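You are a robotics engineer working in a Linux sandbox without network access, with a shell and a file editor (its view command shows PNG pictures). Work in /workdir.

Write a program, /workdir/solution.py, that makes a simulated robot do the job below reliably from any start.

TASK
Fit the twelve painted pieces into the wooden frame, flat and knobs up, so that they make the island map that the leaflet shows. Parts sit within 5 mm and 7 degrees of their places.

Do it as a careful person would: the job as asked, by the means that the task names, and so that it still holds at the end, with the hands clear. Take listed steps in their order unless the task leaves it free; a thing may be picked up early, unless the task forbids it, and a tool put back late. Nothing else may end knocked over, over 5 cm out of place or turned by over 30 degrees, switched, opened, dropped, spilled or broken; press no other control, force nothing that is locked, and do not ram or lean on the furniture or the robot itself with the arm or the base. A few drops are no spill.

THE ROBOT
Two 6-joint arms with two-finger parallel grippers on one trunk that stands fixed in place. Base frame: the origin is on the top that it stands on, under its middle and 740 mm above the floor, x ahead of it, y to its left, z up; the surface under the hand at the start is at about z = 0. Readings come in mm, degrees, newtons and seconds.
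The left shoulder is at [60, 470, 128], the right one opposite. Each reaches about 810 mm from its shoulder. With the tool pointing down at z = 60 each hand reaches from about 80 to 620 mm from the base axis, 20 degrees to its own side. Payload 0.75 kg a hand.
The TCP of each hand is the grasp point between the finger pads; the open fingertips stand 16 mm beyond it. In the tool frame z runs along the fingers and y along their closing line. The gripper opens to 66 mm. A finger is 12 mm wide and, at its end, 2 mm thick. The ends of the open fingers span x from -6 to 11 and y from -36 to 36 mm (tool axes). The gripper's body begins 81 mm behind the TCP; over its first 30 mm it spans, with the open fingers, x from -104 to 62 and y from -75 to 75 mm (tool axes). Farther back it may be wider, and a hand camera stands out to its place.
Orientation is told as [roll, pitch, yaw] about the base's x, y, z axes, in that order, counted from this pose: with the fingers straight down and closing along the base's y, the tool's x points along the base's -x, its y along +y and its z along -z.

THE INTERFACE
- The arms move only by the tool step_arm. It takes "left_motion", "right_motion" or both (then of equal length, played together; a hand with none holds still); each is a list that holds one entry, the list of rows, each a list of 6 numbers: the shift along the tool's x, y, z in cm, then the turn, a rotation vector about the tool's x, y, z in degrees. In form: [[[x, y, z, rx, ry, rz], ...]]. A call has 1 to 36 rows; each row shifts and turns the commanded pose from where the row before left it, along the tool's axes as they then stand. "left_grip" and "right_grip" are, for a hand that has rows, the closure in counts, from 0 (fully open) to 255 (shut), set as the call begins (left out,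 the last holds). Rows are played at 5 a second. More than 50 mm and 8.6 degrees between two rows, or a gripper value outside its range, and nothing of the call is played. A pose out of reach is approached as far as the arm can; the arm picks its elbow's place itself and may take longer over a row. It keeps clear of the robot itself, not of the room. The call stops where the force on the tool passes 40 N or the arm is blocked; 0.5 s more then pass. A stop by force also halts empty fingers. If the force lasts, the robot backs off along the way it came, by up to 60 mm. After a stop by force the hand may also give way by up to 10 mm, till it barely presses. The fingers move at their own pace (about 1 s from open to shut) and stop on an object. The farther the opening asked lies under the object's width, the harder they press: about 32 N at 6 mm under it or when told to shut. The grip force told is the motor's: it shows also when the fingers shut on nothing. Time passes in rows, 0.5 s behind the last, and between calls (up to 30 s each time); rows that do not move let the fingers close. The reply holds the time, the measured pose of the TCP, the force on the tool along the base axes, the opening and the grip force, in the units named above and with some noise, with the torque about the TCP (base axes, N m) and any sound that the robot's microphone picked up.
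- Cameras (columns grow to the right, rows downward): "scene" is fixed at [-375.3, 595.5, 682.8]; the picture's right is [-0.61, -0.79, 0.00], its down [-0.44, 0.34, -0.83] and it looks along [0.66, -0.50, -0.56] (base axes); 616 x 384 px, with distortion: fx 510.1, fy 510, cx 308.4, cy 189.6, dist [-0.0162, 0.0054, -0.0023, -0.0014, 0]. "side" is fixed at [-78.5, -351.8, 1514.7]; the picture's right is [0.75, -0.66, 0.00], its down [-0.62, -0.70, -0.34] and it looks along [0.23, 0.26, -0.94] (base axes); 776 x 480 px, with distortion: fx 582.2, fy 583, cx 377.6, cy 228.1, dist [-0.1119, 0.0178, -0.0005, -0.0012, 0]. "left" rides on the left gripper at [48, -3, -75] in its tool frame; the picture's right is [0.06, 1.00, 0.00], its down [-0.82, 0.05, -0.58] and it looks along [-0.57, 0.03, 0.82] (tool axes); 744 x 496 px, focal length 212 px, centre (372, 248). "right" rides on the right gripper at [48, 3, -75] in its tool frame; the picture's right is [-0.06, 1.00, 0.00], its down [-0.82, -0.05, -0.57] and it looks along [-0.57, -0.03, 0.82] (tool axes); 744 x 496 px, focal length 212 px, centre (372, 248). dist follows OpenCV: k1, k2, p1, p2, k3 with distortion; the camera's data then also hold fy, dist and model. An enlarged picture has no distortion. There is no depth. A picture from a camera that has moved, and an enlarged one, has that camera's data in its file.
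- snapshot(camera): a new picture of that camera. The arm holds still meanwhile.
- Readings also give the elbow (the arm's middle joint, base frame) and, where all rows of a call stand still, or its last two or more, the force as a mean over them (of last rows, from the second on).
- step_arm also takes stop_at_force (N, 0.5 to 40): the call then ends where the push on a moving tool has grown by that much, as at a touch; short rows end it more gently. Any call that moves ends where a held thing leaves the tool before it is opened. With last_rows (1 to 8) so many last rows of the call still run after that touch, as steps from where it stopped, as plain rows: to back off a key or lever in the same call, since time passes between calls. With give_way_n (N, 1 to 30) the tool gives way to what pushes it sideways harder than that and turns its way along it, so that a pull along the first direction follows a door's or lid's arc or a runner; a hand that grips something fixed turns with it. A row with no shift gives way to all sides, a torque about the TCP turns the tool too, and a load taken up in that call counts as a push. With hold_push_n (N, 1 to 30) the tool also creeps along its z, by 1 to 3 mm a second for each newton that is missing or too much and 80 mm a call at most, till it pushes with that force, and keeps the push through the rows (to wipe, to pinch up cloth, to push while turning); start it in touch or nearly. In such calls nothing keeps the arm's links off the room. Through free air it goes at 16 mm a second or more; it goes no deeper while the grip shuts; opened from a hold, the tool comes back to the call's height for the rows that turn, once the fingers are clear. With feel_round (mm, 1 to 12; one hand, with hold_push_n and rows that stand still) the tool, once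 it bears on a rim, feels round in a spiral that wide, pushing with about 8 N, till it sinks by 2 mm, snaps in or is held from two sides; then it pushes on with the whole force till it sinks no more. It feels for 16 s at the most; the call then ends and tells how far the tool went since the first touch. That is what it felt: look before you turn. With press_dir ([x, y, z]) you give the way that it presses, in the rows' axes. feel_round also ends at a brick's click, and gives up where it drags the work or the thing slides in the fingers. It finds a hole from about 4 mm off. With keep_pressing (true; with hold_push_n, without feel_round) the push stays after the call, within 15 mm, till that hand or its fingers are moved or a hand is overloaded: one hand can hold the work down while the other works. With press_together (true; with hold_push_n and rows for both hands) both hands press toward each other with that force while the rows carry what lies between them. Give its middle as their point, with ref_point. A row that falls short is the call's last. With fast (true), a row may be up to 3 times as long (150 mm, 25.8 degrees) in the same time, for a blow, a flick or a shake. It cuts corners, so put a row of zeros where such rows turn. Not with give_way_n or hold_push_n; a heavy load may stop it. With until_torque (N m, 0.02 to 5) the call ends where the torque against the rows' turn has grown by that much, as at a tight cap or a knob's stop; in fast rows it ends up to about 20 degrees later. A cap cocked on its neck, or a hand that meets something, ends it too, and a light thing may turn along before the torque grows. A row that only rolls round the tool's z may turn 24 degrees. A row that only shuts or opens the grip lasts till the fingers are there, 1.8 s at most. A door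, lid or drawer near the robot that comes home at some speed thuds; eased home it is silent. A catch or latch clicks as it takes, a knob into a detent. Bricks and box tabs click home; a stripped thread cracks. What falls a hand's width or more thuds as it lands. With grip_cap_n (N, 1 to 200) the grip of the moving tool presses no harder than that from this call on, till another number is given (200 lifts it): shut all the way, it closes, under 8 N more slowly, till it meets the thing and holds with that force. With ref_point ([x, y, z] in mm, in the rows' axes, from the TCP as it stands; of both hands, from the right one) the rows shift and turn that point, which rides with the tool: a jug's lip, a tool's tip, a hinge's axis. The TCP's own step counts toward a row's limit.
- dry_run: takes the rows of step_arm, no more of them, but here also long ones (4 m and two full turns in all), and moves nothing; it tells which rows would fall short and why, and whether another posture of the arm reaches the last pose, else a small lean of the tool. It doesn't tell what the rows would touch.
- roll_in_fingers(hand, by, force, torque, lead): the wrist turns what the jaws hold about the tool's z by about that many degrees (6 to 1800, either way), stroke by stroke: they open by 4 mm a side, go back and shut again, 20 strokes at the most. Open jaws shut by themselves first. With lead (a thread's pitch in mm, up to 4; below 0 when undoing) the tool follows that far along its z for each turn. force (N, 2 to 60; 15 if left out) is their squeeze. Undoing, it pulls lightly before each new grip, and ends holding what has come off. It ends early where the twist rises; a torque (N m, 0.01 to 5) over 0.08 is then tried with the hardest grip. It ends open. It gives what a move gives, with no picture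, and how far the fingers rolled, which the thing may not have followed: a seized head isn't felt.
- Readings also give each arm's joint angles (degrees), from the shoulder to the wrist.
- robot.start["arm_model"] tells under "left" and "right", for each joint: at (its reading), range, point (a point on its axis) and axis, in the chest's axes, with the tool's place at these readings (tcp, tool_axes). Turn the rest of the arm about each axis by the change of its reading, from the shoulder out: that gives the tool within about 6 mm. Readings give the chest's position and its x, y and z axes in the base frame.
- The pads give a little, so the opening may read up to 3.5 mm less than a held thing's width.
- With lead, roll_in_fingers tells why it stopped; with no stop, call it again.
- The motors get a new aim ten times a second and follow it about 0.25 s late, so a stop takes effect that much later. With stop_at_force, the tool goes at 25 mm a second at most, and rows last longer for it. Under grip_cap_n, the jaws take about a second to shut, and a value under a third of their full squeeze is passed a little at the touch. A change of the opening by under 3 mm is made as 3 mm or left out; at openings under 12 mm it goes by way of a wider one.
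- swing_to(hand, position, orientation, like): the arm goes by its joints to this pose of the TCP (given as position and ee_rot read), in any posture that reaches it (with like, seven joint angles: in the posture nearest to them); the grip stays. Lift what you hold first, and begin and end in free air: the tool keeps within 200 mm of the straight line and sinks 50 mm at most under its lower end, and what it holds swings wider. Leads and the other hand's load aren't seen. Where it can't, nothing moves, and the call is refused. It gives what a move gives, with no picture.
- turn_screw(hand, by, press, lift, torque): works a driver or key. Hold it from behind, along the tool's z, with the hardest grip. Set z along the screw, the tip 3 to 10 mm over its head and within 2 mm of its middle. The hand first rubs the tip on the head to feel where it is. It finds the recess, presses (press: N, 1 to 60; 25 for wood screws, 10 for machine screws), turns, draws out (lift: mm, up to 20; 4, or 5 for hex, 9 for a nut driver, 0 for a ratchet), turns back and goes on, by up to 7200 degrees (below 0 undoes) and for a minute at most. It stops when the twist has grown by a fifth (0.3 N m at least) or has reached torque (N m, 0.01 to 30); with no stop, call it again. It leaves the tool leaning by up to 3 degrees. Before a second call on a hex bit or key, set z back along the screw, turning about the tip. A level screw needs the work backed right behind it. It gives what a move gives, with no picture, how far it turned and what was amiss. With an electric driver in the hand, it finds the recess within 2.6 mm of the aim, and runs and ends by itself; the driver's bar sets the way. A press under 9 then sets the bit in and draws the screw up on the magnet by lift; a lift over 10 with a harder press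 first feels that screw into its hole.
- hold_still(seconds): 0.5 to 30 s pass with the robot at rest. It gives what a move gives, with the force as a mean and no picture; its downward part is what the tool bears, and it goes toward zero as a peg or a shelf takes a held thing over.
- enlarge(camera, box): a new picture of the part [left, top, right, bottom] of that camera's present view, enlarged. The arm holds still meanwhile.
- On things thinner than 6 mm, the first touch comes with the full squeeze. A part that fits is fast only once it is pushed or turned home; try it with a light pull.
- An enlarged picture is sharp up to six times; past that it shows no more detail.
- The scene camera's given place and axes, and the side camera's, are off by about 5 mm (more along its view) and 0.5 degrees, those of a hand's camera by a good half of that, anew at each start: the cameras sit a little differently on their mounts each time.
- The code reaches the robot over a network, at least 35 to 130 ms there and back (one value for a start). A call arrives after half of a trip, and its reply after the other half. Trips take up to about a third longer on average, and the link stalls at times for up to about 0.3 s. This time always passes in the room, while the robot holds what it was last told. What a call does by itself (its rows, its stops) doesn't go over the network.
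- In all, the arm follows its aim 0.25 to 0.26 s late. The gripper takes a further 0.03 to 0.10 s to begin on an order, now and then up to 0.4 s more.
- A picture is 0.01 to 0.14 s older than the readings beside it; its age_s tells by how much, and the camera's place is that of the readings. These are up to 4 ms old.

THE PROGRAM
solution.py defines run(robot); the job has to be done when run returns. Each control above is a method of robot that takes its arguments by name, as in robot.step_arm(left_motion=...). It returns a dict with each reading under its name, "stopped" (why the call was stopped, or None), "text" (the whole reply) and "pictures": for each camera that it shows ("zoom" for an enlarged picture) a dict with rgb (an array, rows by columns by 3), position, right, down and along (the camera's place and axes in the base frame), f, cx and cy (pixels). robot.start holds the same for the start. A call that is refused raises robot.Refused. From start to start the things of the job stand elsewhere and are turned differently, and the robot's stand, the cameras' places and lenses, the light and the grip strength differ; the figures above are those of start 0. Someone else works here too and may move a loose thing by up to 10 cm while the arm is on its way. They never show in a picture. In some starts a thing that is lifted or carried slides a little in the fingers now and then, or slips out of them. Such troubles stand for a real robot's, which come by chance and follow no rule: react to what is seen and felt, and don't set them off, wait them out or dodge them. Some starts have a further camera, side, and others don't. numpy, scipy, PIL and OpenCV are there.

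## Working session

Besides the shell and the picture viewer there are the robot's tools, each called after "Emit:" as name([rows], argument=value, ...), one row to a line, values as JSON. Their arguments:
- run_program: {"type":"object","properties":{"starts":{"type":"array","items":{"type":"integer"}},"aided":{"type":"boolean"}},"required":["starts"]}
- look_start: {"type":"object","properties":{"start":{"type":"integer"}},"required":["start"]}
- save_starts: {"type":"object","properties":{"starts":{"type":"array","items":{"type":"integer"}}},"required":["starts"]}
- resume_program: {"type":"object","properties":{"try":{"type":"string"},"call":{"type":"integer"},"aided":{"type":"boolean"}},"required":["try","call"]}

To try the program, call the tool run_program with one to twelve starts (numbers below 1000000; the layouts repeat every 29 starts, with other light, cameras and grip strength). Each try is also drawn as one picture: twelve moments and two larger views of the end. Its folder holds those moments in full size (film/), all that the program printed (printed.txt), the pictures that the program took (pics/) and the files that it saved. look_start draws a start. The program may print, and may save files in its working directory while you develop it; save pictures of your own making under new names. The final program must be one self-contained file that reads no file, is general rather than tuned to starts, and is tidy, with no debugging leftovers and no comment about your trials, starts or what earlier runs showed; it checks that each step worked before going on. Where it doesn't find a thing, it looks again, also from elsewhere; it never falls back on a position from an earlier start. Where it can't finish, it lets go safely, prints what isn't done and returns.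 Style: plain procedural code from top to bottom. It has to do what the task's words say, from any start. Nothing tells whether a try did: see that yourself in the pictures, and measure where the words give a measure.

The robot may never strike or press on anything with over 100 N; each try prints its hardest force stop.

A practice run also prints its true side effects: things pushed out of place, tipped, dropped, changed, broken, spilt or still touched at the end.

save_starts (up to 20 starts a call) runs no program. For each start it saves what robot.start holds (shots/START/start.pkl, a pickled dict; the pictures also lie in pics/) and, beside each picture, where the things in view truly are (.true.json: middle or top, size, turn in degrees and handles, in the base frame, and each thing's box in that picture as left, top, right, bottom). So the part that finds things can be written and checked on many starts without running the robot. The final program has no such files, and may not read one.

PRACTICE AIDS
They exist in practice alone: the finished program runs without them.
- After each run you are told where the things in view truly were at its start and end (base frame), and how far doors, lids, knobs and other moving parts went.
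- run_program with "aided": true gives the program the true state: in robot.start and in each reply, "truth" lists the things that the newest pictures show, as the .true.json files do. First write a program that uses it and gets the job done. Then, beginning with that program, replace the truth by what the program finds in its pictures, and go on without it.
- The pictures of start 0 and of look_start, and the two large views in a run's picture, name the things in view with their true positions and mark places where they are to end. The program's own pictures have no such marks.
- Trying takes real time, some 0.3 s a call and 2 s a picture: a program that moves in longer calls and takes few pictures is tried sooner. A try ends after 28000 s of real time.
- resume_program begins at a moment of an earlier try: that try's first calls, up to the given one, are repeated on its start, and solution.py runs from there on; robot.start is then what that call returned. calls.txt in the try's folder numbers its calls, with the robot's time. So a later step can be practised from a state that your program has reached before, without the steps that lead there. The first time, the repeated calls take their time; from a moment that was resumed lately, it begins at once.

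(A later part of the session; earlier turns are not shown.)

View /workdir/view/b.png

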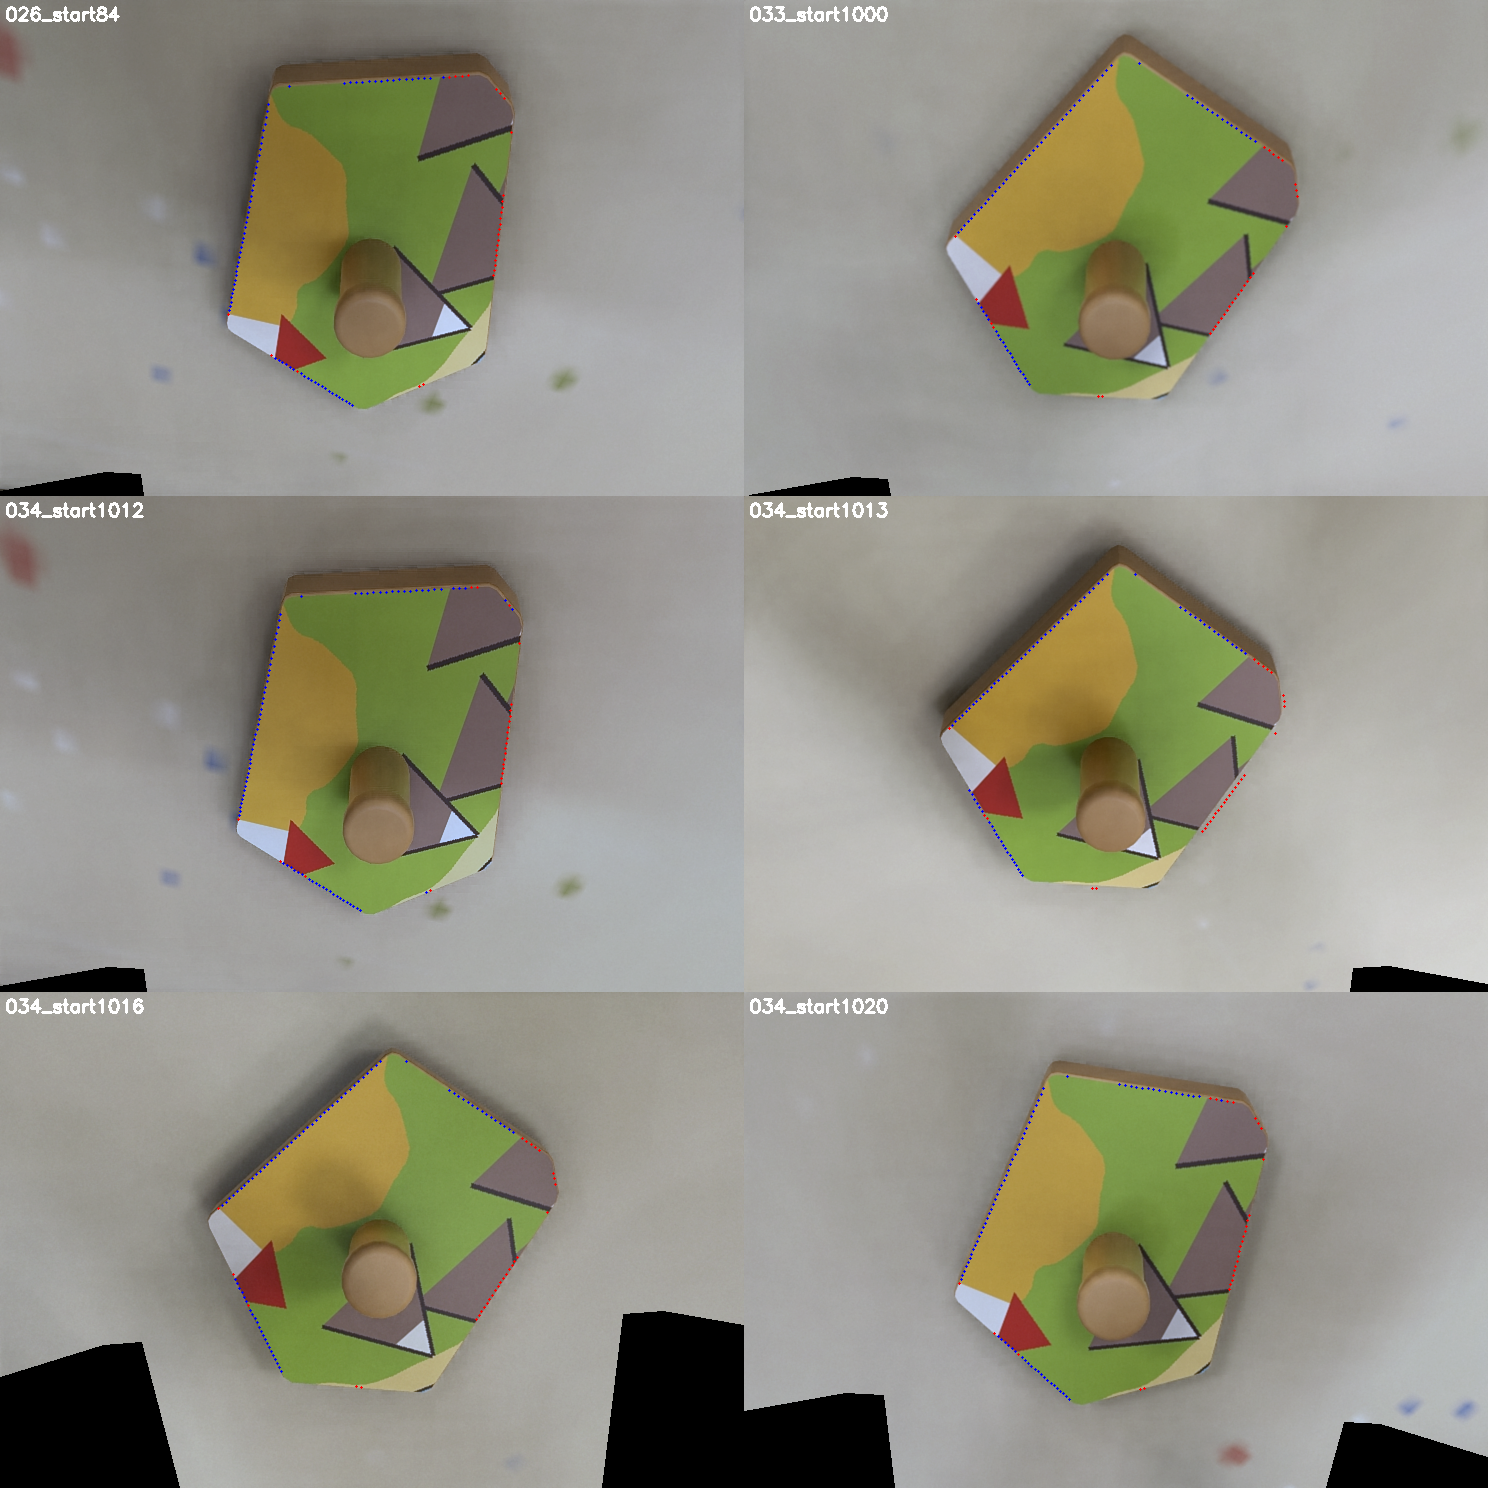

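```bash
cd /workdir && wc -l dev/a_head.py dev/b_arm.py dev/c_see.py dev/d_find.py dev/e_job.py && cat dev/a_head.py
```

```text
  302 dev/a_head.py
  316 dev/b_arm.py
  153 dev/c_see.py
  261 dev/d_find.py
  442 dev/e_job.py
 1474 total
"""Fit the twelve pieces of the island map into their wooden frame.

The hand cameras find the frame, the leaflet and the pieces. Each piece is taken by its knob,
measured in the fingers, lowered into its gap and slid against its neighbours, row by row as
the leaflet shows.

Lengths are in mm, angles in degrees, and poses are 4 x 4 matrices. The frame's axes run along
the map (x to its right, y to its top) from the middle of its underside. A piece has the same
axes, from the point of its underside below the knob.
"""
from itertools import islice, product
from types import SimpleNamespace

import cv2
import numpy as np
from numpy.linalg import inv, norm
from scipy.ndimage import gaussian_filter1d
from scipy.optimize import least_squares
from scipy.spatial.transform import Rotation

# The leaflet's map, one letter to CELL mm, and each letter's colour as log(R/G) and log(B/G)
# against the table top.
CELL = 3.0
MAP = """
@MAP@
""".split()
PAINT = {
    "~": (-0.56, 0.34), "-": (-0.35, 0.22), "o": (-0.57, 0.54),    # sea, shallows, lake
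    ".": (0.04, -0.24), ",": (-0.20, -0.65), "=": (0.13, -0.62),   # sand, grass, field
    "^": (-0.53, -0.24), "A": (0.11, 0.04), "*": (-0.05, 0.13),    # forest, rock, white
    "r": (0.86, -0.28), "p": (0.36, 0.59),                         # red, purple
}
# The paints that stand out from wood and table, each with the mix of R, G and B that shows it.
EDGE_CONTRASTS = {"~-o": (-1, 1, 0), ",^=": (-1, 2, -1), "Arp": (1, -2, 1)}
# The map is cut midway between these points, one to a piece: far row first, left to right.
SEEDS = np.array([
    (-84.16, 58.04), (-32.93, 46.94), (21.02, 62.95), (79.98, 51.95),
    (-88.15, 1.97), (-28.92, -5.98), (36.00, 12.99), (88.06, -8.95),
    (-74.14, -55.05), (-17.94, -62.09), (30.97, -40.10), (82.03, -63.09),
])
# The pieces go in row by row. Each is slid a little off its exact place, towards the rim and
# those before it, which leaves the play in the frame to the ones that follow.
ORDER = (0, 1, 2, 3, 4, 5, 6, 7, 8, 9, 11, 10)
PACKING = np.array([
    (-0.9, 0.9), (-1.2, 0.9), (-1.6, 0.9), (0.9, 0.9),
    (-0.9, 1.4), (0.1, 1.9), (-0.8, 2.2), (0.9, 1.8),
    (-0.9, -0.9), (0.3, -0.9), (-0.6, -0.9), (0.9, -0.9),
])
MAP_HALF = np.array([108.0, 81.0])
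WOOD_INSET, PAINT_INSET = 0.42, 0.75      # of a piece's body and of its paint from the cut
THICKNESS = 8.0
FRAME_HALF = np.array([124.5, 97.5])
RIM_WIDTH, RIM_TOP, FLOOR = 16.0, 23.0, 16.0
WALL_BEHIND_FRAME = 390.0
LEAFLET_HALF_WIDTH, LEAFLET_HEIGHT, LEAFLET_LEAN = 210.0, 265.0, 30.0
LEAFLET_MAPS = ((133.5, 69.0, 0.49, 0.49), (-5.0, 77.0, 0.49, 0.42))   # middle and scale

SHOULDER = np.array([60.0, 470.0, 128.0])
UPPER_ARM, FOREARM, HAND = 305.9, 300.0, 200.0
REACH = 596.0
# Joints: azimuth, upper arm's rise, elbow's bend, forearm's roll, wrist's pitch, tool's spin.
JOINT_RANGE = np.array([(-165, 11, 0, -100, 12, -168), (165, 175, 160, 100, 122, 168)])
# How far a joint's command has to lead it against the arm's weight and against its friction:
# a fixed part, and a part for each mm that the tool is out from the shoulder.
SAG = np.array([(0, -0.1, -0.55, 0, 0, 0), (0, 0.0023, 0, 0, 0, 0)])
FRICTION = np.array([(0.2, 0.05, 0.35, 0.15, 0.15, 0.2), (0, 0.0014, 0, 0, 0, 0)])
FINGERTIP = np.array([8.0, 33.7, 16.0])   # the open finger's corner that its camera sees
HAND_BOXES = (
    ((-22, 22), (-75, 75), (-111, -81)),    # rail
    ((-18, 18), (-50, 50), (-81, -60)),     # roots of the fingers
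    ((22, 64), (-14, 14), (-95, -68)),      # camera
    ((-104, -22), (-28, 28), (-111, -81)),  # bracket
    ((-130, -50), (-28, 28), (-155, -105)),
    ((-40, 35), (-35, 35), (-200, -111)),   # wrist
)
WIDE, AJAR, SHUT = 0, 125, 255            # grip counts
MARGIN = 10.0                             # kept between the arm and anything tall
CARRY_HEIGHT = 60.0                       # of a carried piece's underside
HOVER, ENTRY, DIP = 13.0, 7.5, 3.5        # of a piece over the floor: above, at and in its gap
RELAY_COST = 6.0                          # of a change of hands, against awkward postures
MOST_STEPS, MOST_TROUBLES, MOST_VAIN_SURVEYS = 70, 20, 4


class Trouble(Exception):
    """A step did not work out as it should."""


# ---------------------------------------------------------------- poses

def pose(turn, place):
    result = np.eye(4)
    result[:3, :3], result[:3, 3] = turn, place
    return result


def shift(x=0.0, y=0.0, z=0.0):
    return pose(np.eye(3), (x, y, z))


def turned(axes, angles):
    return pose(Rotation.from_euler(axes, angles, degrees=True).as_matrix(), 0)


def planar(x, y, yaw, z=0.0):
    return shift(x, y, z) @ turned("Z", yaw)


def twist(change):
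    """The pose that a shift and a rotation vector make."""
    return pose(Rotation.from_rotvec(change[3:], degrees=True).as_matrix(), change[:3])


def untwist(frame):
    return np.r_[frame[:3, 3], Rotation.from_matrix(frame[:3, :3]).as_rotvec(degrees=True)]


def apply(frame, points):
    return np.asarray(points) @ frame[:3, :3].T + frame[:3, 3]


def heading(frame):
    return np.degrees(np.arctan2(frame[1, 0] - frame[0, 1], frame[0, 0] + frame[1, 1]))


def tilt(frame):
    return np.degrees(np.arccos(min(1.0, frame[2, 2])))


def levelled(frame, z):
    return planar(frame[0, 3], frame[1, 3], heading(frame), z)


def downward(yaw, pitch=0.0):
    """The tool pointing down; a positive pitch swings the fingers away from the camera's side."""
    return turned("ZY", (yaw, 180 - pitch))


def raised(points, z):
    return np.concatenate([points, np.full(points.shape[:-1] + (1,), z)], axis=-1)


def by_cost(options):
    return sorted((each for each in options if each[0] < np.inf), key=lambda each: each[0])


# ---------------------------------------------------------------- shapes of the puzzle

def rectangle(half):
    return np.array([(-1, -1), (1, -1), (1, 1), (-1, 1)]) * half


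def cut_normal(index, other):
    across = SEEDS[other] - SEEDS[index]
    return across / norm(across)


def cell_outline(index, inset):
    """The corners of one piece on the map, counter-clockwise."""
    corners = rectangle(MAP_HALF - inset)
    for other in set(range(len(SEEDS))) - {index}:
        beyond = (corners - (SEEDS[index] + SEEDS[other]) / 2) @ cut_normal(index, other) + inset
        kept = []
        for a, b, at_a, at_b in zip(corners, np.roll(corners, -1, 0), beyond, np.roll(beyond, -1)):
            if at_a <= 0:
                kept.append(a)
            if at_a * at_b < 0:
                kept.append(a + (b - a) * at_a / (at_a - at_b))
        corners = np.array(kept)
    return corners


def side_normals(corners):
    sides = np.roll(corners, -1, axis=-2) - corners
    return sides[..., ::-1] * (1, -1) / norm(sides, axis=-1, keepdims=True)


def outside_by(corners, points):
    """How far points lie outside a convex outline; negative inside it."""
    return ((points[..., None, :] - corners) * side_normals(corners)).sum(-1).max(-1)


def separation(first, second):
    """The gap between two convex outlines, negative if they overlap; either may be a stack."""
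    def beyond(corners, points):
        offsets = points[..., :, None, :] - corners[..., None, :, :]
        return (offsets * side_normals(corners)[..., None, :, :]).sum(-1).min(-2).max(-1)
    return np.maximum(beyond(first, second), beyond(second, first))


def laid_out(corners, places):
    """An outline as seen from above at a pose, or at each of a stack of poses."""
    return corners @ np.swapaxes(places[..., :2, :2], -1, -2) + places[..., None, :2, 3]


def outline_points(corners, end_gap):
    """Points 1 mm apart along an outline, short of its corners, and their outward normals."""
    points, normals = [], []
    for a, b, normal in zip(corners, np.roll(corners, -1, 0), side_normals(corners)):
        for along in np.arange(end_gap, norm(b - a) - end_gap):
            points.append(a + (b - a) * along / norm(b - a))
            normals.append(normal)
    return np.array(points), np.array(normals)


def letters_at(points):
    cells = ((points * (1, -1) + MAP_HALF) // CELL).astype(int)
    cells = np.clip(cells, 0, (len(MAP[0]) - 1, len(MAP) - 1))
    return np.array([list(row) for row in MAP])[cells[..., 1], cells[..., 0]]


def paint_at(points):
    letters = letters_at(points)
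    colours = np.zeros(letters.shape + (3,))
    for letter, colour in PAINT.items():
        colours[letters == letter, :2] = colour
    return colours


def grid(xs, ys):
    return np.stack(np.meshgrid(xs, ys), axis=-1)


def centred_grid(half_x, half_y):
    return grid(*(CELL * np.arange(-(half // CELL), half // CELL + 1) for half in (half_x, half_y)))


def make_pattern(colours, weights):
    """A kernel whose correlation with colour_layers is 1 less the relative squared error."""
    weights = weights[..., None]
    kernel = np.concatenate([2 * weights * colours, -weights], axis=-1)
    return (kernel / (weights * colours ** 2).sum()).astype(np.float32)


def piece_pattern(knob, outline, yaw):
    points = centred_grid(48, 48) @ turned("Z", yaw)[:2, :2]
    outside = outside_by(outline, points)
    weights = np.select([norm(points, axis=-1) < 9, outside < 0, outside < 6], [0.0, 1.0, 0.5])
    return make_pattern(paint_at(points + knob) * (outside < 0)[..., None], weights)


def frame_pattern(yaw):
    points = centred_grid(165, 165) @ turned("Z", yaw)[:2, :2]
    outside = outside_by(rectangle(FRAME_HALF), points)
    on_rim = (outside < 0) & (outside > -RIM_WIDTH)
    weights = np.select([outside < -RIM_WIDTH, outside < 0, outside < 20], [0.0, 1.0, 0.6])
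    return make_pattern(on_rim[..., None] * np.array([0.25, -0.1, -0.2]), weights)


def leaflet_pattern():
    """The leaflet's lowest 135 mm, where it shows the finished map twice."""
    points = centred_grid(LEAFLET_HALF_WIDTH, 66) + (0, 69)
    colours, weights = np.zeros(points.shape[:2] + (3,)), np.zeros(points.shape[:2])
    for x, y, *scale in LEAFLET_MAPS:
        on_map = (points - (x, y)) / scale
        outside = outside_by(rectangle(MAP_HALF), on_map)
        colours[outside < RIM_WIDTH], weights[outside < RIM_WIDTH] = (0.4, 0.0, -0.2), 1
        colours[outside < 0] = 0.8 * paint_at(on_map[outside < 0]) + (0, 0.08, 0)
    return make_pattern(colours, weights)


def make_marks(points, z, normals, contrasts, skyline=False):
    """Marks are points on a body's level edges, one to a row. The columns hold the point, the
    edge's normal, the mix of colours that falls along the normal, and whether the edge counts
    only while the wall below it is out of sight."""
    contrasts = np.broadcast_to(contrasts, (len(points), 3))
    contrasts = contrasts / norm(contrasts, axis=1, keepdims=True)
    return np.c_[raised(points, z), raised(normals, 0), contrasts, np.full(len(points), skyline)]


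def rim_marks():
    outer, outward = outline_points(rectangle(FRAME_HALF), 4)
    inner, into_rim = outline_points(rectangle(FRAME_HALF - RIM_WIDTH), 6)
    return make_marks(np.r_[outer, inner], RIM_TOP, np.r_[outward, -into_rim], (0.55, -1, 0), True)


def make_piece(index):
    cut = cell_outline(index, WOOD_INSET)
    moments = cv2.moments(cut.astype(np.float32))
    knob = np.array([moments["m10"], moments["m01"]]) / moments["m00"]
    points, normals = outline_points(cell_outline(index, PAINT_INSET), 2.5)
    letters = letters_at(np.array([points - 1.5 * normals, points + 1.5 * normals]))
    hues = [np.isin(letters, list(kinds)).all(axis=0) for kinds in EDGE_CONTRASTS]
    contrasts = np.array(list(EDGE_CONTRASTS.values()))[np.argmax(hues, axis=0)]
    return SimpleNamespace(
        index=index, name=f"piece {index % 4 + 1} of row {index // 4 + 1}",
        knob=knob, outline=cut - knob, packing=PACKING[index],
        patterns={yaw: piece_pattern(knob, cut - knob, yaw) for yaw in range(0, 360, 8)},
        edge_marks=make_marks(points - knob, THICKNESS, normals, contrasts)[np.any(hues, axis=0)],
        paint_marks=None,   # edges within the painting, taken from the first close look
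        pose=None,          # where it was last seen lying loose
        seat=None,          # its pose in the frame, once it is fitted
        last_near=None,     # where to look for it first when it is lost
        failed_grasps=[],
    )


def all_marks(piece):
    if piece.paint_marks is None:
        return piece.edge_marks
    return np.r_[piece.edge_marks, piece.paint_marks]
```

```bash
cd /workdir && cat dev/b_arm.py dev/c_see.py
```

```text
# ---------------------------------------------------------------- the arm's geometry

def forward(arm, joints):
    azimuth, rise, bend, roll, pitch, spin = joints
    return (shift(*arm.shoulder) @ turned("ZY", (azimuth, -rise)) @ shift(UPPER_ARM)
            @ turned("Y", bend) @ shift(FOREARM) @ turned("XYX", (roll, pitch, spin))
            @ shift(HAND) @ turned("Y", 90))


def inverse(arm, tool):
    x, y, z = apply(tool, (0, 0, -HAND)) - arm.shoulder
    cosine = (x * x + y * y + z * z - UPPER_ARM ** 2 - FOREARM ** 2) / (2 * UPPER_ARM * FOREARM)
    bend = np.arccos(np.clip(cosine, -1, 1))
    rise = np.arctan2(z, np.hypot(x, y)) + np.arctan2(
        FOREARM * np.sin(bend), UPPER_ARM + FOREARM * np.cos(bend))
    azimuth, rise, bend = np.degrees([np.arctan2(y, x), rise, bend])
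    wrist = turned("ZY", (azimuth, bend - rise)).T @ tool @ turned("Y", -90)
    return np.r_[azimuth, rise, bend, Rotation.from_matrix(wrist[:3, :3]).as_euler("XYX", True)]


def tool_pose(arm, joints=None):
    """Where the tool truly is when the joints read so; by default, now."""
    joints = arm.joints if joints is None else joints
    return shift(*arm.base_error) @ forward(arm, joints + arm.joint_error)


def joints_for(arm, tool):
    return inverse(arm, shift(*-arm.base_error) @ tool) - arm.joint_error


def read_tool(reply, side):
    turn = turned("xyz", reply[side + "_ee_rot"]) @ downward(0)
    return shift(*reply[side + "_position"]) @ turn


def camera_pose(shot):
    axes = np.column_stack([shot["right"], shot["down"], shot["along"]])
    return pose(Rotation.from_matrix(axes).as_matrix(), shot["position"])


def make_arm(start, side, sign):
    tool, shot = read_tool(start, side), start["pictures"][side]
    arm = SimpleNamespace(
        side=side, sign=sign, shoulder=SHOULDER * (1, sign, 1),
        command=tool, halted=True,               # while halted, the command is only roughly known
        extra_lead=np.zeros(6),                  # what its small moves have shown it needs
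        joint_error=np.zeros(6), base_error=np.zeros(3),
        mount=inv(tool) @ camera_pose(shot),     # the camera's pose in the tool's axes
        tint=np.ones(3),                         # the table's colour in this camera
        sightings=[], fingertips=None,           # what its calibration rests on
        piece=None, hold=None,                   # what it holds, and its pose in the tool's axes
    )
    arm.given_mount = arm.mount
    take_reading(arm, start)
    return arm


def box_points(box):
    spans = (np.linspace(low, high, int((high - low) // 30) + 2) for low, high in box)
    return list(product(*spans))


HAND_POINTS = np.concatenate([box_points(box) for box in HAND_BOXES])
FINGER_POINTS = np.array(list(product((-6, 11), (-36, 36), (-30, 16))))
JAW_POINTS = np.r_[FINGER_POINTS, box_points(HAND_BOXES[0])]


def leaflet_distance(job, points):
    x, y, z = apply(inv(job.leaflet), points).T
    lean = np.radians(LEAFLET_LEAN)
    faces = np.array([np.abs(x) - LEAFLET_HALF_WIDTH, z * np.sin(lean) - y * np.cos(lean)])
    return np.maximum(norm(np.maximum(faces, 0), axis=0), z - LEAFLET_HEIGHT)


def clearance(job, arm, tool):
    """How far the arm keeps from tall things, itself and its limits; MARGIN is enough."""
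    joints, wrist = joints_for(arm, tool), apply(tool, (0, 0, -HAND))
    to_limits = min(REACH - norm(wrist - arm.shoulder),
                    np.min([joints - JOINT_RANGE[0], JOINT_RANGE[1] - joints]))
    upper_arm = apply(turned("ZY", (joints[0], -joints[1])), (1, 0, 0))
    hand, fingers = apply(tool, HAND_POINTS), apply(tool, FINGER_POINTS)
    forearm = np.linspace(wrist, arm.shoulder + UPPER_ARM * upper_arm, 8)
    points = np.vstack([hand, fingers, forearm, apply(tool, (0, 0, 20))])
    radii = np.r_[np.zeros(len(hand) + len(fingers)), np.full(8, 45), 38 if arm.piece else 0]
    x, y, z = points.T
    near, jaws = hand - arm.shoulder, apply(tool, JAW_POINTS) - arm.shoulder
    gaps = [np.hypot(x, y) - np.where(z < 70, 45, 28) - radii,             # the pole
            job.wall - x - radii,
            hand[:, 2] - 35,                                               # knobs on the table
            np.maximum(norm(near[:, :2], axis=1) - 70, near[:, 2] - 40),   # the arm's own base
            np.maximum(norm(jaws[:, :2], axis=1) - 96, jaws[:, 2] - 40),
            norm(np.cross(near, upper_arm), axis=1) - 45]
    if job.leaflet is not None:
        gaps.append(leaflet_distance(job, points) - radii)
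    return min(MARGIN + to_limits, *(gap.min() for gap in gaps))


def straight_path(arm, start, end):
    """Poses from start to end along a line; the tool turns the way that its joint allows."""
    ends = []
    for tool in (start, end):
        joints = joints_for(arm, tool)
        yaw = joints[0] - joints[5]
        ends.append(np.r_[tool[:3, 3], untwist(tool @ downward(yaw).T)[3:], yaw])
    change = ends[1] - ends[0]
    count = int(max(norm(change[:3]) / 25, norm(change[3:]) / 6)) + 1
    return [shift(*at[:3]) @ twist(np.r_[0, 0, 0, at[3:6]]) @ downward(at[6])
            for at in np.linspace(*ends, count + 1)[1:]]


def clear_paths(job, arm, start, end):
    """Paths between two poses in free air: straight, or else by way of open ground."""
    margin = min(MARGIN, clearance(job, arm, start), clearance(job, arm, end)) - 3
    height = max(start[2, 3], end[2, 3])
    hubs = [np.array([x, y * arm.sign, height]) for x, y in
            ((200, 150), (260, 260), (340, 380), (460, 420), (140, 230), (300, 60))]
    known = {}

    def leg(a, b):
        key = (a.tobytes(), b.tobytes())
        if key not in known:
            path = straight_path(arm, a, b)
            clear = all(clearance(job, arm, tool) >= margin for tool in path[:-1])
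            known[key] = path if clear else None
        return known[key]

    def length(stops):
        return sum(norm(a[:3, 3] - b[:3, 3]) + 30 for a, b in zip(stops, stops[1:]))

    firsts = [[]] + [[pose(start[:3, :3], hub)] for hub in hubs]
    lasts = [[]] + [[pose(end[:3, :3], hub)] for hub in hubs]
    for stops in sorted(([start, *a, *b, end] for a in firsts for b in lasts), key=length):
        if all(leg(a, b) for a, b in zip(stops, stops[1:])):
            yield [tool for a, b in zip(stops, stops[1:]) for tool in leg(a, b)]


# ---------------------------------------------------------------- moving

def take_reading(arm, reply):
    arm.joints = inverse(arm, read_tool(reply, arm.side))
    arm.gap, arm.posture = reply[arm.side + "_finger_gap"], reply[arm.side + "_joint angles"]


def take_command(job, arm):
    """Command the pose at which the tool stands, so that rows count from a known pose."""
    command = forward(arm, arm.joints)
    angles = Rotation.from_matrix((command @ downward(0).T)[:3, :3]).as_euler("xyz", True)
    usual = np.multiply(arm.posture, (1, 1, 0, 1, 0, 0, 0)) + (0, 0, 0, 0, 0, 90, 0)
    take_reading(arm, job.robot.swing_to(hand=arm.side, position=command[:3, 3].tolist(),
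                                         orientation=angles.tolist(), like=usual.tolist()))
    arm.command, arm.halted = command, False


def rows_through(commands):
    return [(untwist(inv(a) @ b) / (10, 10, 10, 1, 1, 1)).tolist()
            for a, b in zip(commands, commands[1:])]


def play(job, arm, commands, grip=None):
    """Send commanded poses as rows, splitting those that are too long."""
    steps = [arm.command]
    for command in commands:
        start, change = steps[-1], untwist(inv(steps[-1]) @ command)
        count = int(max(norm(change[:3]) / 48, norm(change[3:]) / 8.4)) + 1
        steps += [start @ twist(change * (step + 1) / count) for step in range(count)]
    for first in range(0, len(steps) - 1, 36):
        part = steps[first:first + 37]
        order = {arm.side + "_motion": [rows_through(part)]}
        if grip is not None:
            order[arm.side + "_grip"] = grip
        reply = job.robot.step_arm(**order)
        take_reading(arm, reply)
        arm.command = part[-1]
        if reply["stopped"] or "out of reach" in reply["text"]:
            arm.command, arm.halted = read_tool(reply, arm.side), True
            raise Trouble(f"the {arm.side} arm fell short ({reply['stopped'] or 'out of reach'})")


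def rest(job, arm, grip=None):
    play(job, arm, [arm.command], grip)


def commands_for(arm, path):
    """The poses to command so that the joints follow this path of readings."""
    commands = []
    for joints, ways in zip(path, np.sign(np.diff([arm.joints, *path], axis=0))):
        out = norm(forward(arm, joints)[:2, 3] - arm.shoulder[:2])
        lead = (1, out) @ (SAG + ways * FRICTION) + arm.extra_lead
        commands.append(forward(arm, joints + lead))
    return commands


def follow(job, arm, path, grip=None):
    play(job, arm, commands_for(arm, [joints_for(arm, tool) for tool in path]), grip)


def in_reach(job, arm, path):
    """Whether the robot says that it could follow this path."""
    commands = commands_for(arm, [joints_for(arm, tool) for tool in path])
    some = commands[::-(len(commands) // 36 + 1)][::-1]
    reply = job.robot.dry_run(**{arm.side + "_motion": [rows_through([arm.command, *some])]})
    return "fall short" not in reply["text"]


def route(job, arm, goal, beyond=()):
    """A clear path to the goal that the robot can follow, as well as the poses beyond it."""
    for path in islice(clear_paths(job, arm, tool_pose(arm), goal), 4):
        if in_reach(job, arm, [*path, *beyond]):
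            return path
    return None


def travel(job, arm, goal, grip=None):
    path = route(job, arm, goal)
    if path is None:
        raise Trouble(f"no clear way for the {arm.side} arm")
    follow(job, arm, path, grip)


def move_straight(job, arm, goal, grip=None):
    follow(job, arm, straight_path(arm, tool_pose(arm), goal), grip)


def nudge(job, arm, change):
    """A small move of some joints, which also shows how far their commands have to lead."""
    wanted = arm.joints + change
    play(job, arm, commands_for(arm, [wanted]))
    short = np.clip(wanted - arm.joints, -0.4, 0.4)
    arm.extra_lead = np.clip(arm.extra_lead + 0.5 * short, -0.7, 0.7)


def miss_of(goal, tool):
    """Shift of the fingertips and turn, in base axes, that would take a tool pose to the goal."""
    return np.r_[apply(goal, (0, 0, 20)) - apply(tool, (0, 0, 20)), untwist(goal @ inv(tool))[3:]]


def jacobian(arm):
    tool = tool_pose(arm)
    return np.column_stack([100 * miss_of(tool_pose(arm, arm.joints + step), tool)
                            for step in np.eye(6) / 100])


def miss_after_sink(arm, goal):
    """What would be left of the miss if the shoulder alone took the tool to the goal's height."""
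    miss, slope = miss_of(goal, tool_pose(arm)), jacobian(arm)[:, 1]
    return miss - slope * miss[2] / slope[2]


def lined_up(arm, goal, slack, above):
    miss, height = miss_after_sink(arm, goal), tool_pose(arm)[2, 3] - goal[2, 3]
    return (norm(miss[:2]) < slack and abs(miss[5]) < slack and norm(miss[3:5]) < 0.7 + slack
            and -2 < height - above < 4)


def settle(job, arm, goal, slack, above, tries=25):
    """Bring the tool to where a sink by the shoulder alone, of about `above`, ends within
    `slack` of the goal. Waist, elbow and spin do the fine work, as they stick the least."""
    for _ in range(tries):
        if lined_up(arm, goal, slack, above):
            break
        slopes, miss = jacobian(arm), miss_after_sink(arm, goal)
        height = goal[2, 3] + above - tool_pose(arm)[2, 3]
        change, working, met = np.zeros(6), [0, 1, 2, 5], [0, 1, 2, 5]
        change[working] = np.linalg.solve(slopes[met][:, working], miss[met])
        if norm((miss - slopes @ change)[3:5]) > 0.9:
            change = np.linalg.solve(slopes, miss)
        change[1] += height / slopes[2, 1]
        effects = np.abs(change) * np.maximum(norm(slopes[:2], axis=0), np.abs(slopes[5]))
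        needless = effects < 0.45 * slack
        needless[1] = -3 < change[1] * slopes[2, 1] < 1.2
        nudge(job, arm, np.where(needless, 0, change))


def sink(job, arm, z, slack=0.8):
    """Lower the tool to this height by the shoulder alone; returns how far it stays above."""
    extra_lead = arm.extra_lead
    for _ in range(4):
        above = tool_pose(arm)[2, 3] - z
        if above < slack:
            break
        nudge(job, arm, -np.eye(6)[1] * above / jacobian(arm)[2, 1])
    arm.extra_lead = extra_lead
    return tool_pose(arm)[2, 3] - z


def park(job, arm):
    tool = tool_pose(arm)
    goal = shift(310, 440 * arm.sign, 215) @ downward(-10 * arm.sign)
    if norm(goal[:3, 3] - tool[:3, 3]) > 30:
        travel(job, arm, goal)


def turn_to(job, arm):
    """Give this arm the middle of the table."""
    for other in job.arms:
        if other is not arm:
            park(job, other)


def take_view(job, arm, target, distance, yaw, pitches=(0, 15, 30, 45)):
    """Bring the camera to where it sees the target clear of the fingers, as near to this yaw
    as there is room for; returns whether it got there."""
    turn_to(job, arm)
    target_in_tool = arm.mount[:3, 3] + distance * np.array([-0.1, 0, 0.995])
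    options = sorted(product(range(-180, 180, 15), pitches), key=lambda o: abs(o[0]) + 2.7 * o[1])
    views = (shift(*target) @ downward(yaw + turn, pitch) @ shift(*-target_in_tool)
             for turn, pitch in options)
    roomy = (view for view in views if view[2, 3] > 85 and clearance(job, arm, view) > MARGIN + 8)
    for view in islice(roomy, 4):
        path = route(job, arm, view)
        if path is not None:
            follow(job, arm, path, WIDE)
            return True
    return False


# ---------------------------------------------------------------- pictures

def project(picture, points):
    local = apply(inv(picture.camera), points)
    return local[..., :2] / np.maximum(local[..., 2:], 1.0) * picture.focal + picture.centre


def blank_out(picture, corners):
    cv2.fillPoly(picture.rgb, [np.round(corners).astype(np.int32)], (np.nan,) * 3)


def take_picture(job, arm, box=None):
    """A picture from the hand, with the table's colour as 1 and the fingers blanked out."""
    if box is None:
        reply = job.robot.snapshot(camera=arm.side)
    else:
        reply = job.robot.enlarge(camera=arm.side, box=[int(edge) for edge in box])
    shot = next(iter(reply["pictures"].values()))
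    tool, half = tool_pose(arm), arm.gap / 2
    picture = SimpleNamespace(
        raw=shot["rgb"], rgb=(shot["rgb"] / arm.tint).astype(np.float32), camera=tool @ arm.mount,
        focal=shot["f"], centre=np.array([shot["cx"], shot["cy"]]) - 0.5)
    inner = half - 2 if arm.piece is None else 0
    finger = np.array([(-140, inner), (9.5, inner), (9.5, half + 3), (-13, 2.2 * half + 58),
                       (-13, 3000), (-3000, 3000)])
    fingers = raised(np.r_[finger, finger[::-1] * (1, -1)], FINGERTIP[2])
    blank_out(picture, project(picture, apply(tool, fingers)))
    return picture


def close_up(job, arm, whole, point=None):
    """An enlarged picture of a piece at this point, or else of the view's middle."""
    middle, half = np.array([372, 150]), 110
    if point is not None:
        middle = project(whole, point)
        half = np.clip(52 * whole.focal / apply(inv(whole.camera), point)[2], 42, 110)
    half = np.array([1.5 * half, half])
    middle = np.clip(middle, half, np.array(whole.rgb.shape[1::-1]) - half)
    return take_picture(job, arm, np.r_[middle - half, middle + half])


def look(job, arm, close_to=None):
    """The whole view and a close-up, of a piece with this pose if one is given."""
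    rest(job, arm)
    whole = take_picture(job, arm)
    return [whole, close_up(job, arm, whole, None if close_to is None else close_to[:3, 3])]


def sample(picture, points):
    """The colours at a two-dimensional array of points; NaN where they are out of sight."""
    return cv2.remap(picture.rgb, project(picture, points).astype(np.float32), None,
                     cv2.INTER_LINEAR, borderValue=(np.nan,) * 3)


def colour_layers(picture, plane, points):
    """Two hues, the shade against the surroundings, and their sum of squares, over a grid."""
    colours = np.mean([sample(picture, apply(plane, raised(points + corner, 0)))
                       for corner in rectangle(CELL / 4)], axis=0)
    red, green, blue = np.moveaxis(np.log(colours + 0.04), -1, 0)
    seen = np.isfinite(green).astype(np.float32)
    around = cv2.blur(np.nan_to_num(green), (25, 25)) / (cv2.blur(seen, (25, 25)) + 1e-6)
    layers = np.nan_to_num([red - green, blue - green, np.clip(green - around, -0.5, 0.5) / 2])
    return np.dstack([*layers, (layers ** 2).sum(axis=0)]).astype(np.float32)


def best_match(layers, points, patterns):
    """Score and pose on the plane of the best of these patterns, which are keyed by yaw."""
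    best = (-np.inf, None)
    for yaw, pattern in patterns.items():
        _, score, _, (column, row) = cv2.minMaxLoc(cv2.matchTemplate(layers, pattern, cv2.TM_CCORR))
        if score > best[0]:
            x, y = points[row + pattern.shape[0] // 2, column + pattern.shape[1] // 2]
            best = (score, planar(x, y, yaw))
    return best


def edge_offsets(picture, marks, body, reach):
    """For each mark: how far along its normal the picture shows the edge, whether the mark is
    in sight, whether an edge was found, and a pixel's size there."""
    points, normals = marks[:, :3], marks[:, 3:6]
    pixel = np.maximum(apply(inv(picture.camera) @ body, points)[:, 2], 1) / picture.focal
    spacing = np.maximum(reach / 8, pixel / 2)
    steps = spacing[:, None] * np.arange(-11, 12)
    colours = sample(picture, apply(body, points[:, None] + steps[..., None] * normals[:, None]))
    profile = (colours * marks[:, None, 6:9]).sum(-1) / (colours.mean(axis=(1, 2))[:, None] + 0.05)
    eye = apply(inv(body), picture.camera[:3, 3])
    walled = (marks[:, 9] > 0) & (((eye - points) * normals).sum(-1) > 0)
    in_sight = np.isfinite(profile).all(axis=1) & ~walled
    fall = -gaussian_filter1d(np.nan_to_num(profile), 1.5, axis=1, order=1, mode="nearest")
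    rows, peak = np.arange(len(marks)), fall[:, 3:-3].argmax(axis=1) + 3
    before, at, after = (fall[rows, peak + step] for step in (-1, 0, 1))
    found = in_sight & (at > 0.012) & (at >= before) & (at >= after)
    between = 0.5 * (before - after) / np.minimum(before - 2 * at + after, -1e-9)
    return steps[rows, peak] + np.clip(between, -1, 1) * spacing, in_sight, found, pixel


def fit(pictures, marks, body, spread, reaches):
    """Refine a body's pose until its marks lie on edges, searching less far in each round.
    `spread` is how far the first guess may be off in each of the body's six freedoms."""
    guess, prior = body, np.diag(1 / np.maximum(spread, 1e-3) ** 2.0)
    for reach in reaches:
        slopes, offsets, weights, in_sight = [], [], [], 0
        for picture in pictures:
            offset, seen, found, pixel = edge_offsets(picture, marks, body, reach)
            points, normals = marks[found, :3], marks[found, 3:6]
            rays = points - apply(inv(body), picture.camera[:3, 3])
            pulls = normals - np.outer((normals * rays).sum(-1) / rays[:, 2], (0, 0, 1))
            slopes.append(np.c_[pulls, np.radians(np.cross(points, pulls))])
            offsets.append(offset[found])
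            weights.append(1 / (0.5 + (2 * pixel[found]) ** 2))
            in_sight += seen.sum()
        slopes, offsets, weights = map(np.concatenate, (slopes, offsets, weights))
        change, drift = np.zeros(6), untwist(inv(guess) @ body)
        for _ in range(6):
            trust = weights / (1 + ((offsets - slopes @ change) / (reach / 3)) ** 2) ** 2
            information = (slopes.T * trust) @ slopes + prior
            change = np.linalg.solve(information, (slopes.T * trust) @ offsets - prior @ drift)
        body = body @ twist(change)
    agreeing = np.sum(np.abs(offsets - slopes @ change) < 0.4)
    return SimpleNamespace(pose=body, covariance=inv(information), count=agreeing,
                           share=agreeing / max(in_sight, 1))


def agrees(seen, share, count=40):
    """Whether a fit has this share of the marks in sight on edges, and enough of them."""
    return seen.share > share and seen.count > count


def learn_paint_marks(picture, piece, body):
    """Marks on the sharp edges within a piece's painting, from a close picture of it."""
    step = 0.25
    points = grid(*[np.arange(-45, 45, step)] * 2)
    colours = sample(picture, apply(body, raised(points, THICKNESS)))
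    eye = apply(inv(body), picture.camera[:3, 3])
    knob_top = -eye[:2] * 20 / (eye[2] - 28)
    usable = outside_by(piece.outline, points) < -2.5
    for part in np.linspace(0, 1, 5):
        usable &= norm(points - part * knob_top, axis=-1) > 10.5
    usable &= cv2.erode(np.isfinite(colours[..., 0]).astype(np.uint8), np.ones((15, 15))) > 0
    colours = cv2.GaussianBlur(np.nan_to_num(colours), (0, 0), 1.2)
    slopes = np.stack(np.gradient(colours, axis=(1, 0)), axis=-1)
    slopes /= colours.mean(axis=-1)[..., None, None] + 0.05
    strength = norm(slopes, axis=(2, 3))
    peaks = [strength >= cv2.dilate(strength, np.ones(shape)) for shape in ((1, 5), (5, 1))]
    crest = usable & (strength > 0.04) & np.any(peaks, axis=0)
    _, spaced = np.unique(np.floor(points[crest]), axis=0, return_index=True)
    contrasts, _, normals = np.linalg.svd(slopes[crest][spaced])
    marks = make_marks(points[crest][spaced], THICKNESS, normals[:, 0], -contrasts[..., 0])
    offsets, _, found, _ = edge_offsets(picture, marks, body, 0.7)
    marks[:, :3] += offsets[:, None] * marks[:, 3:6]
    return marks[found & (np.abs(offsets) < 0.3)]
```

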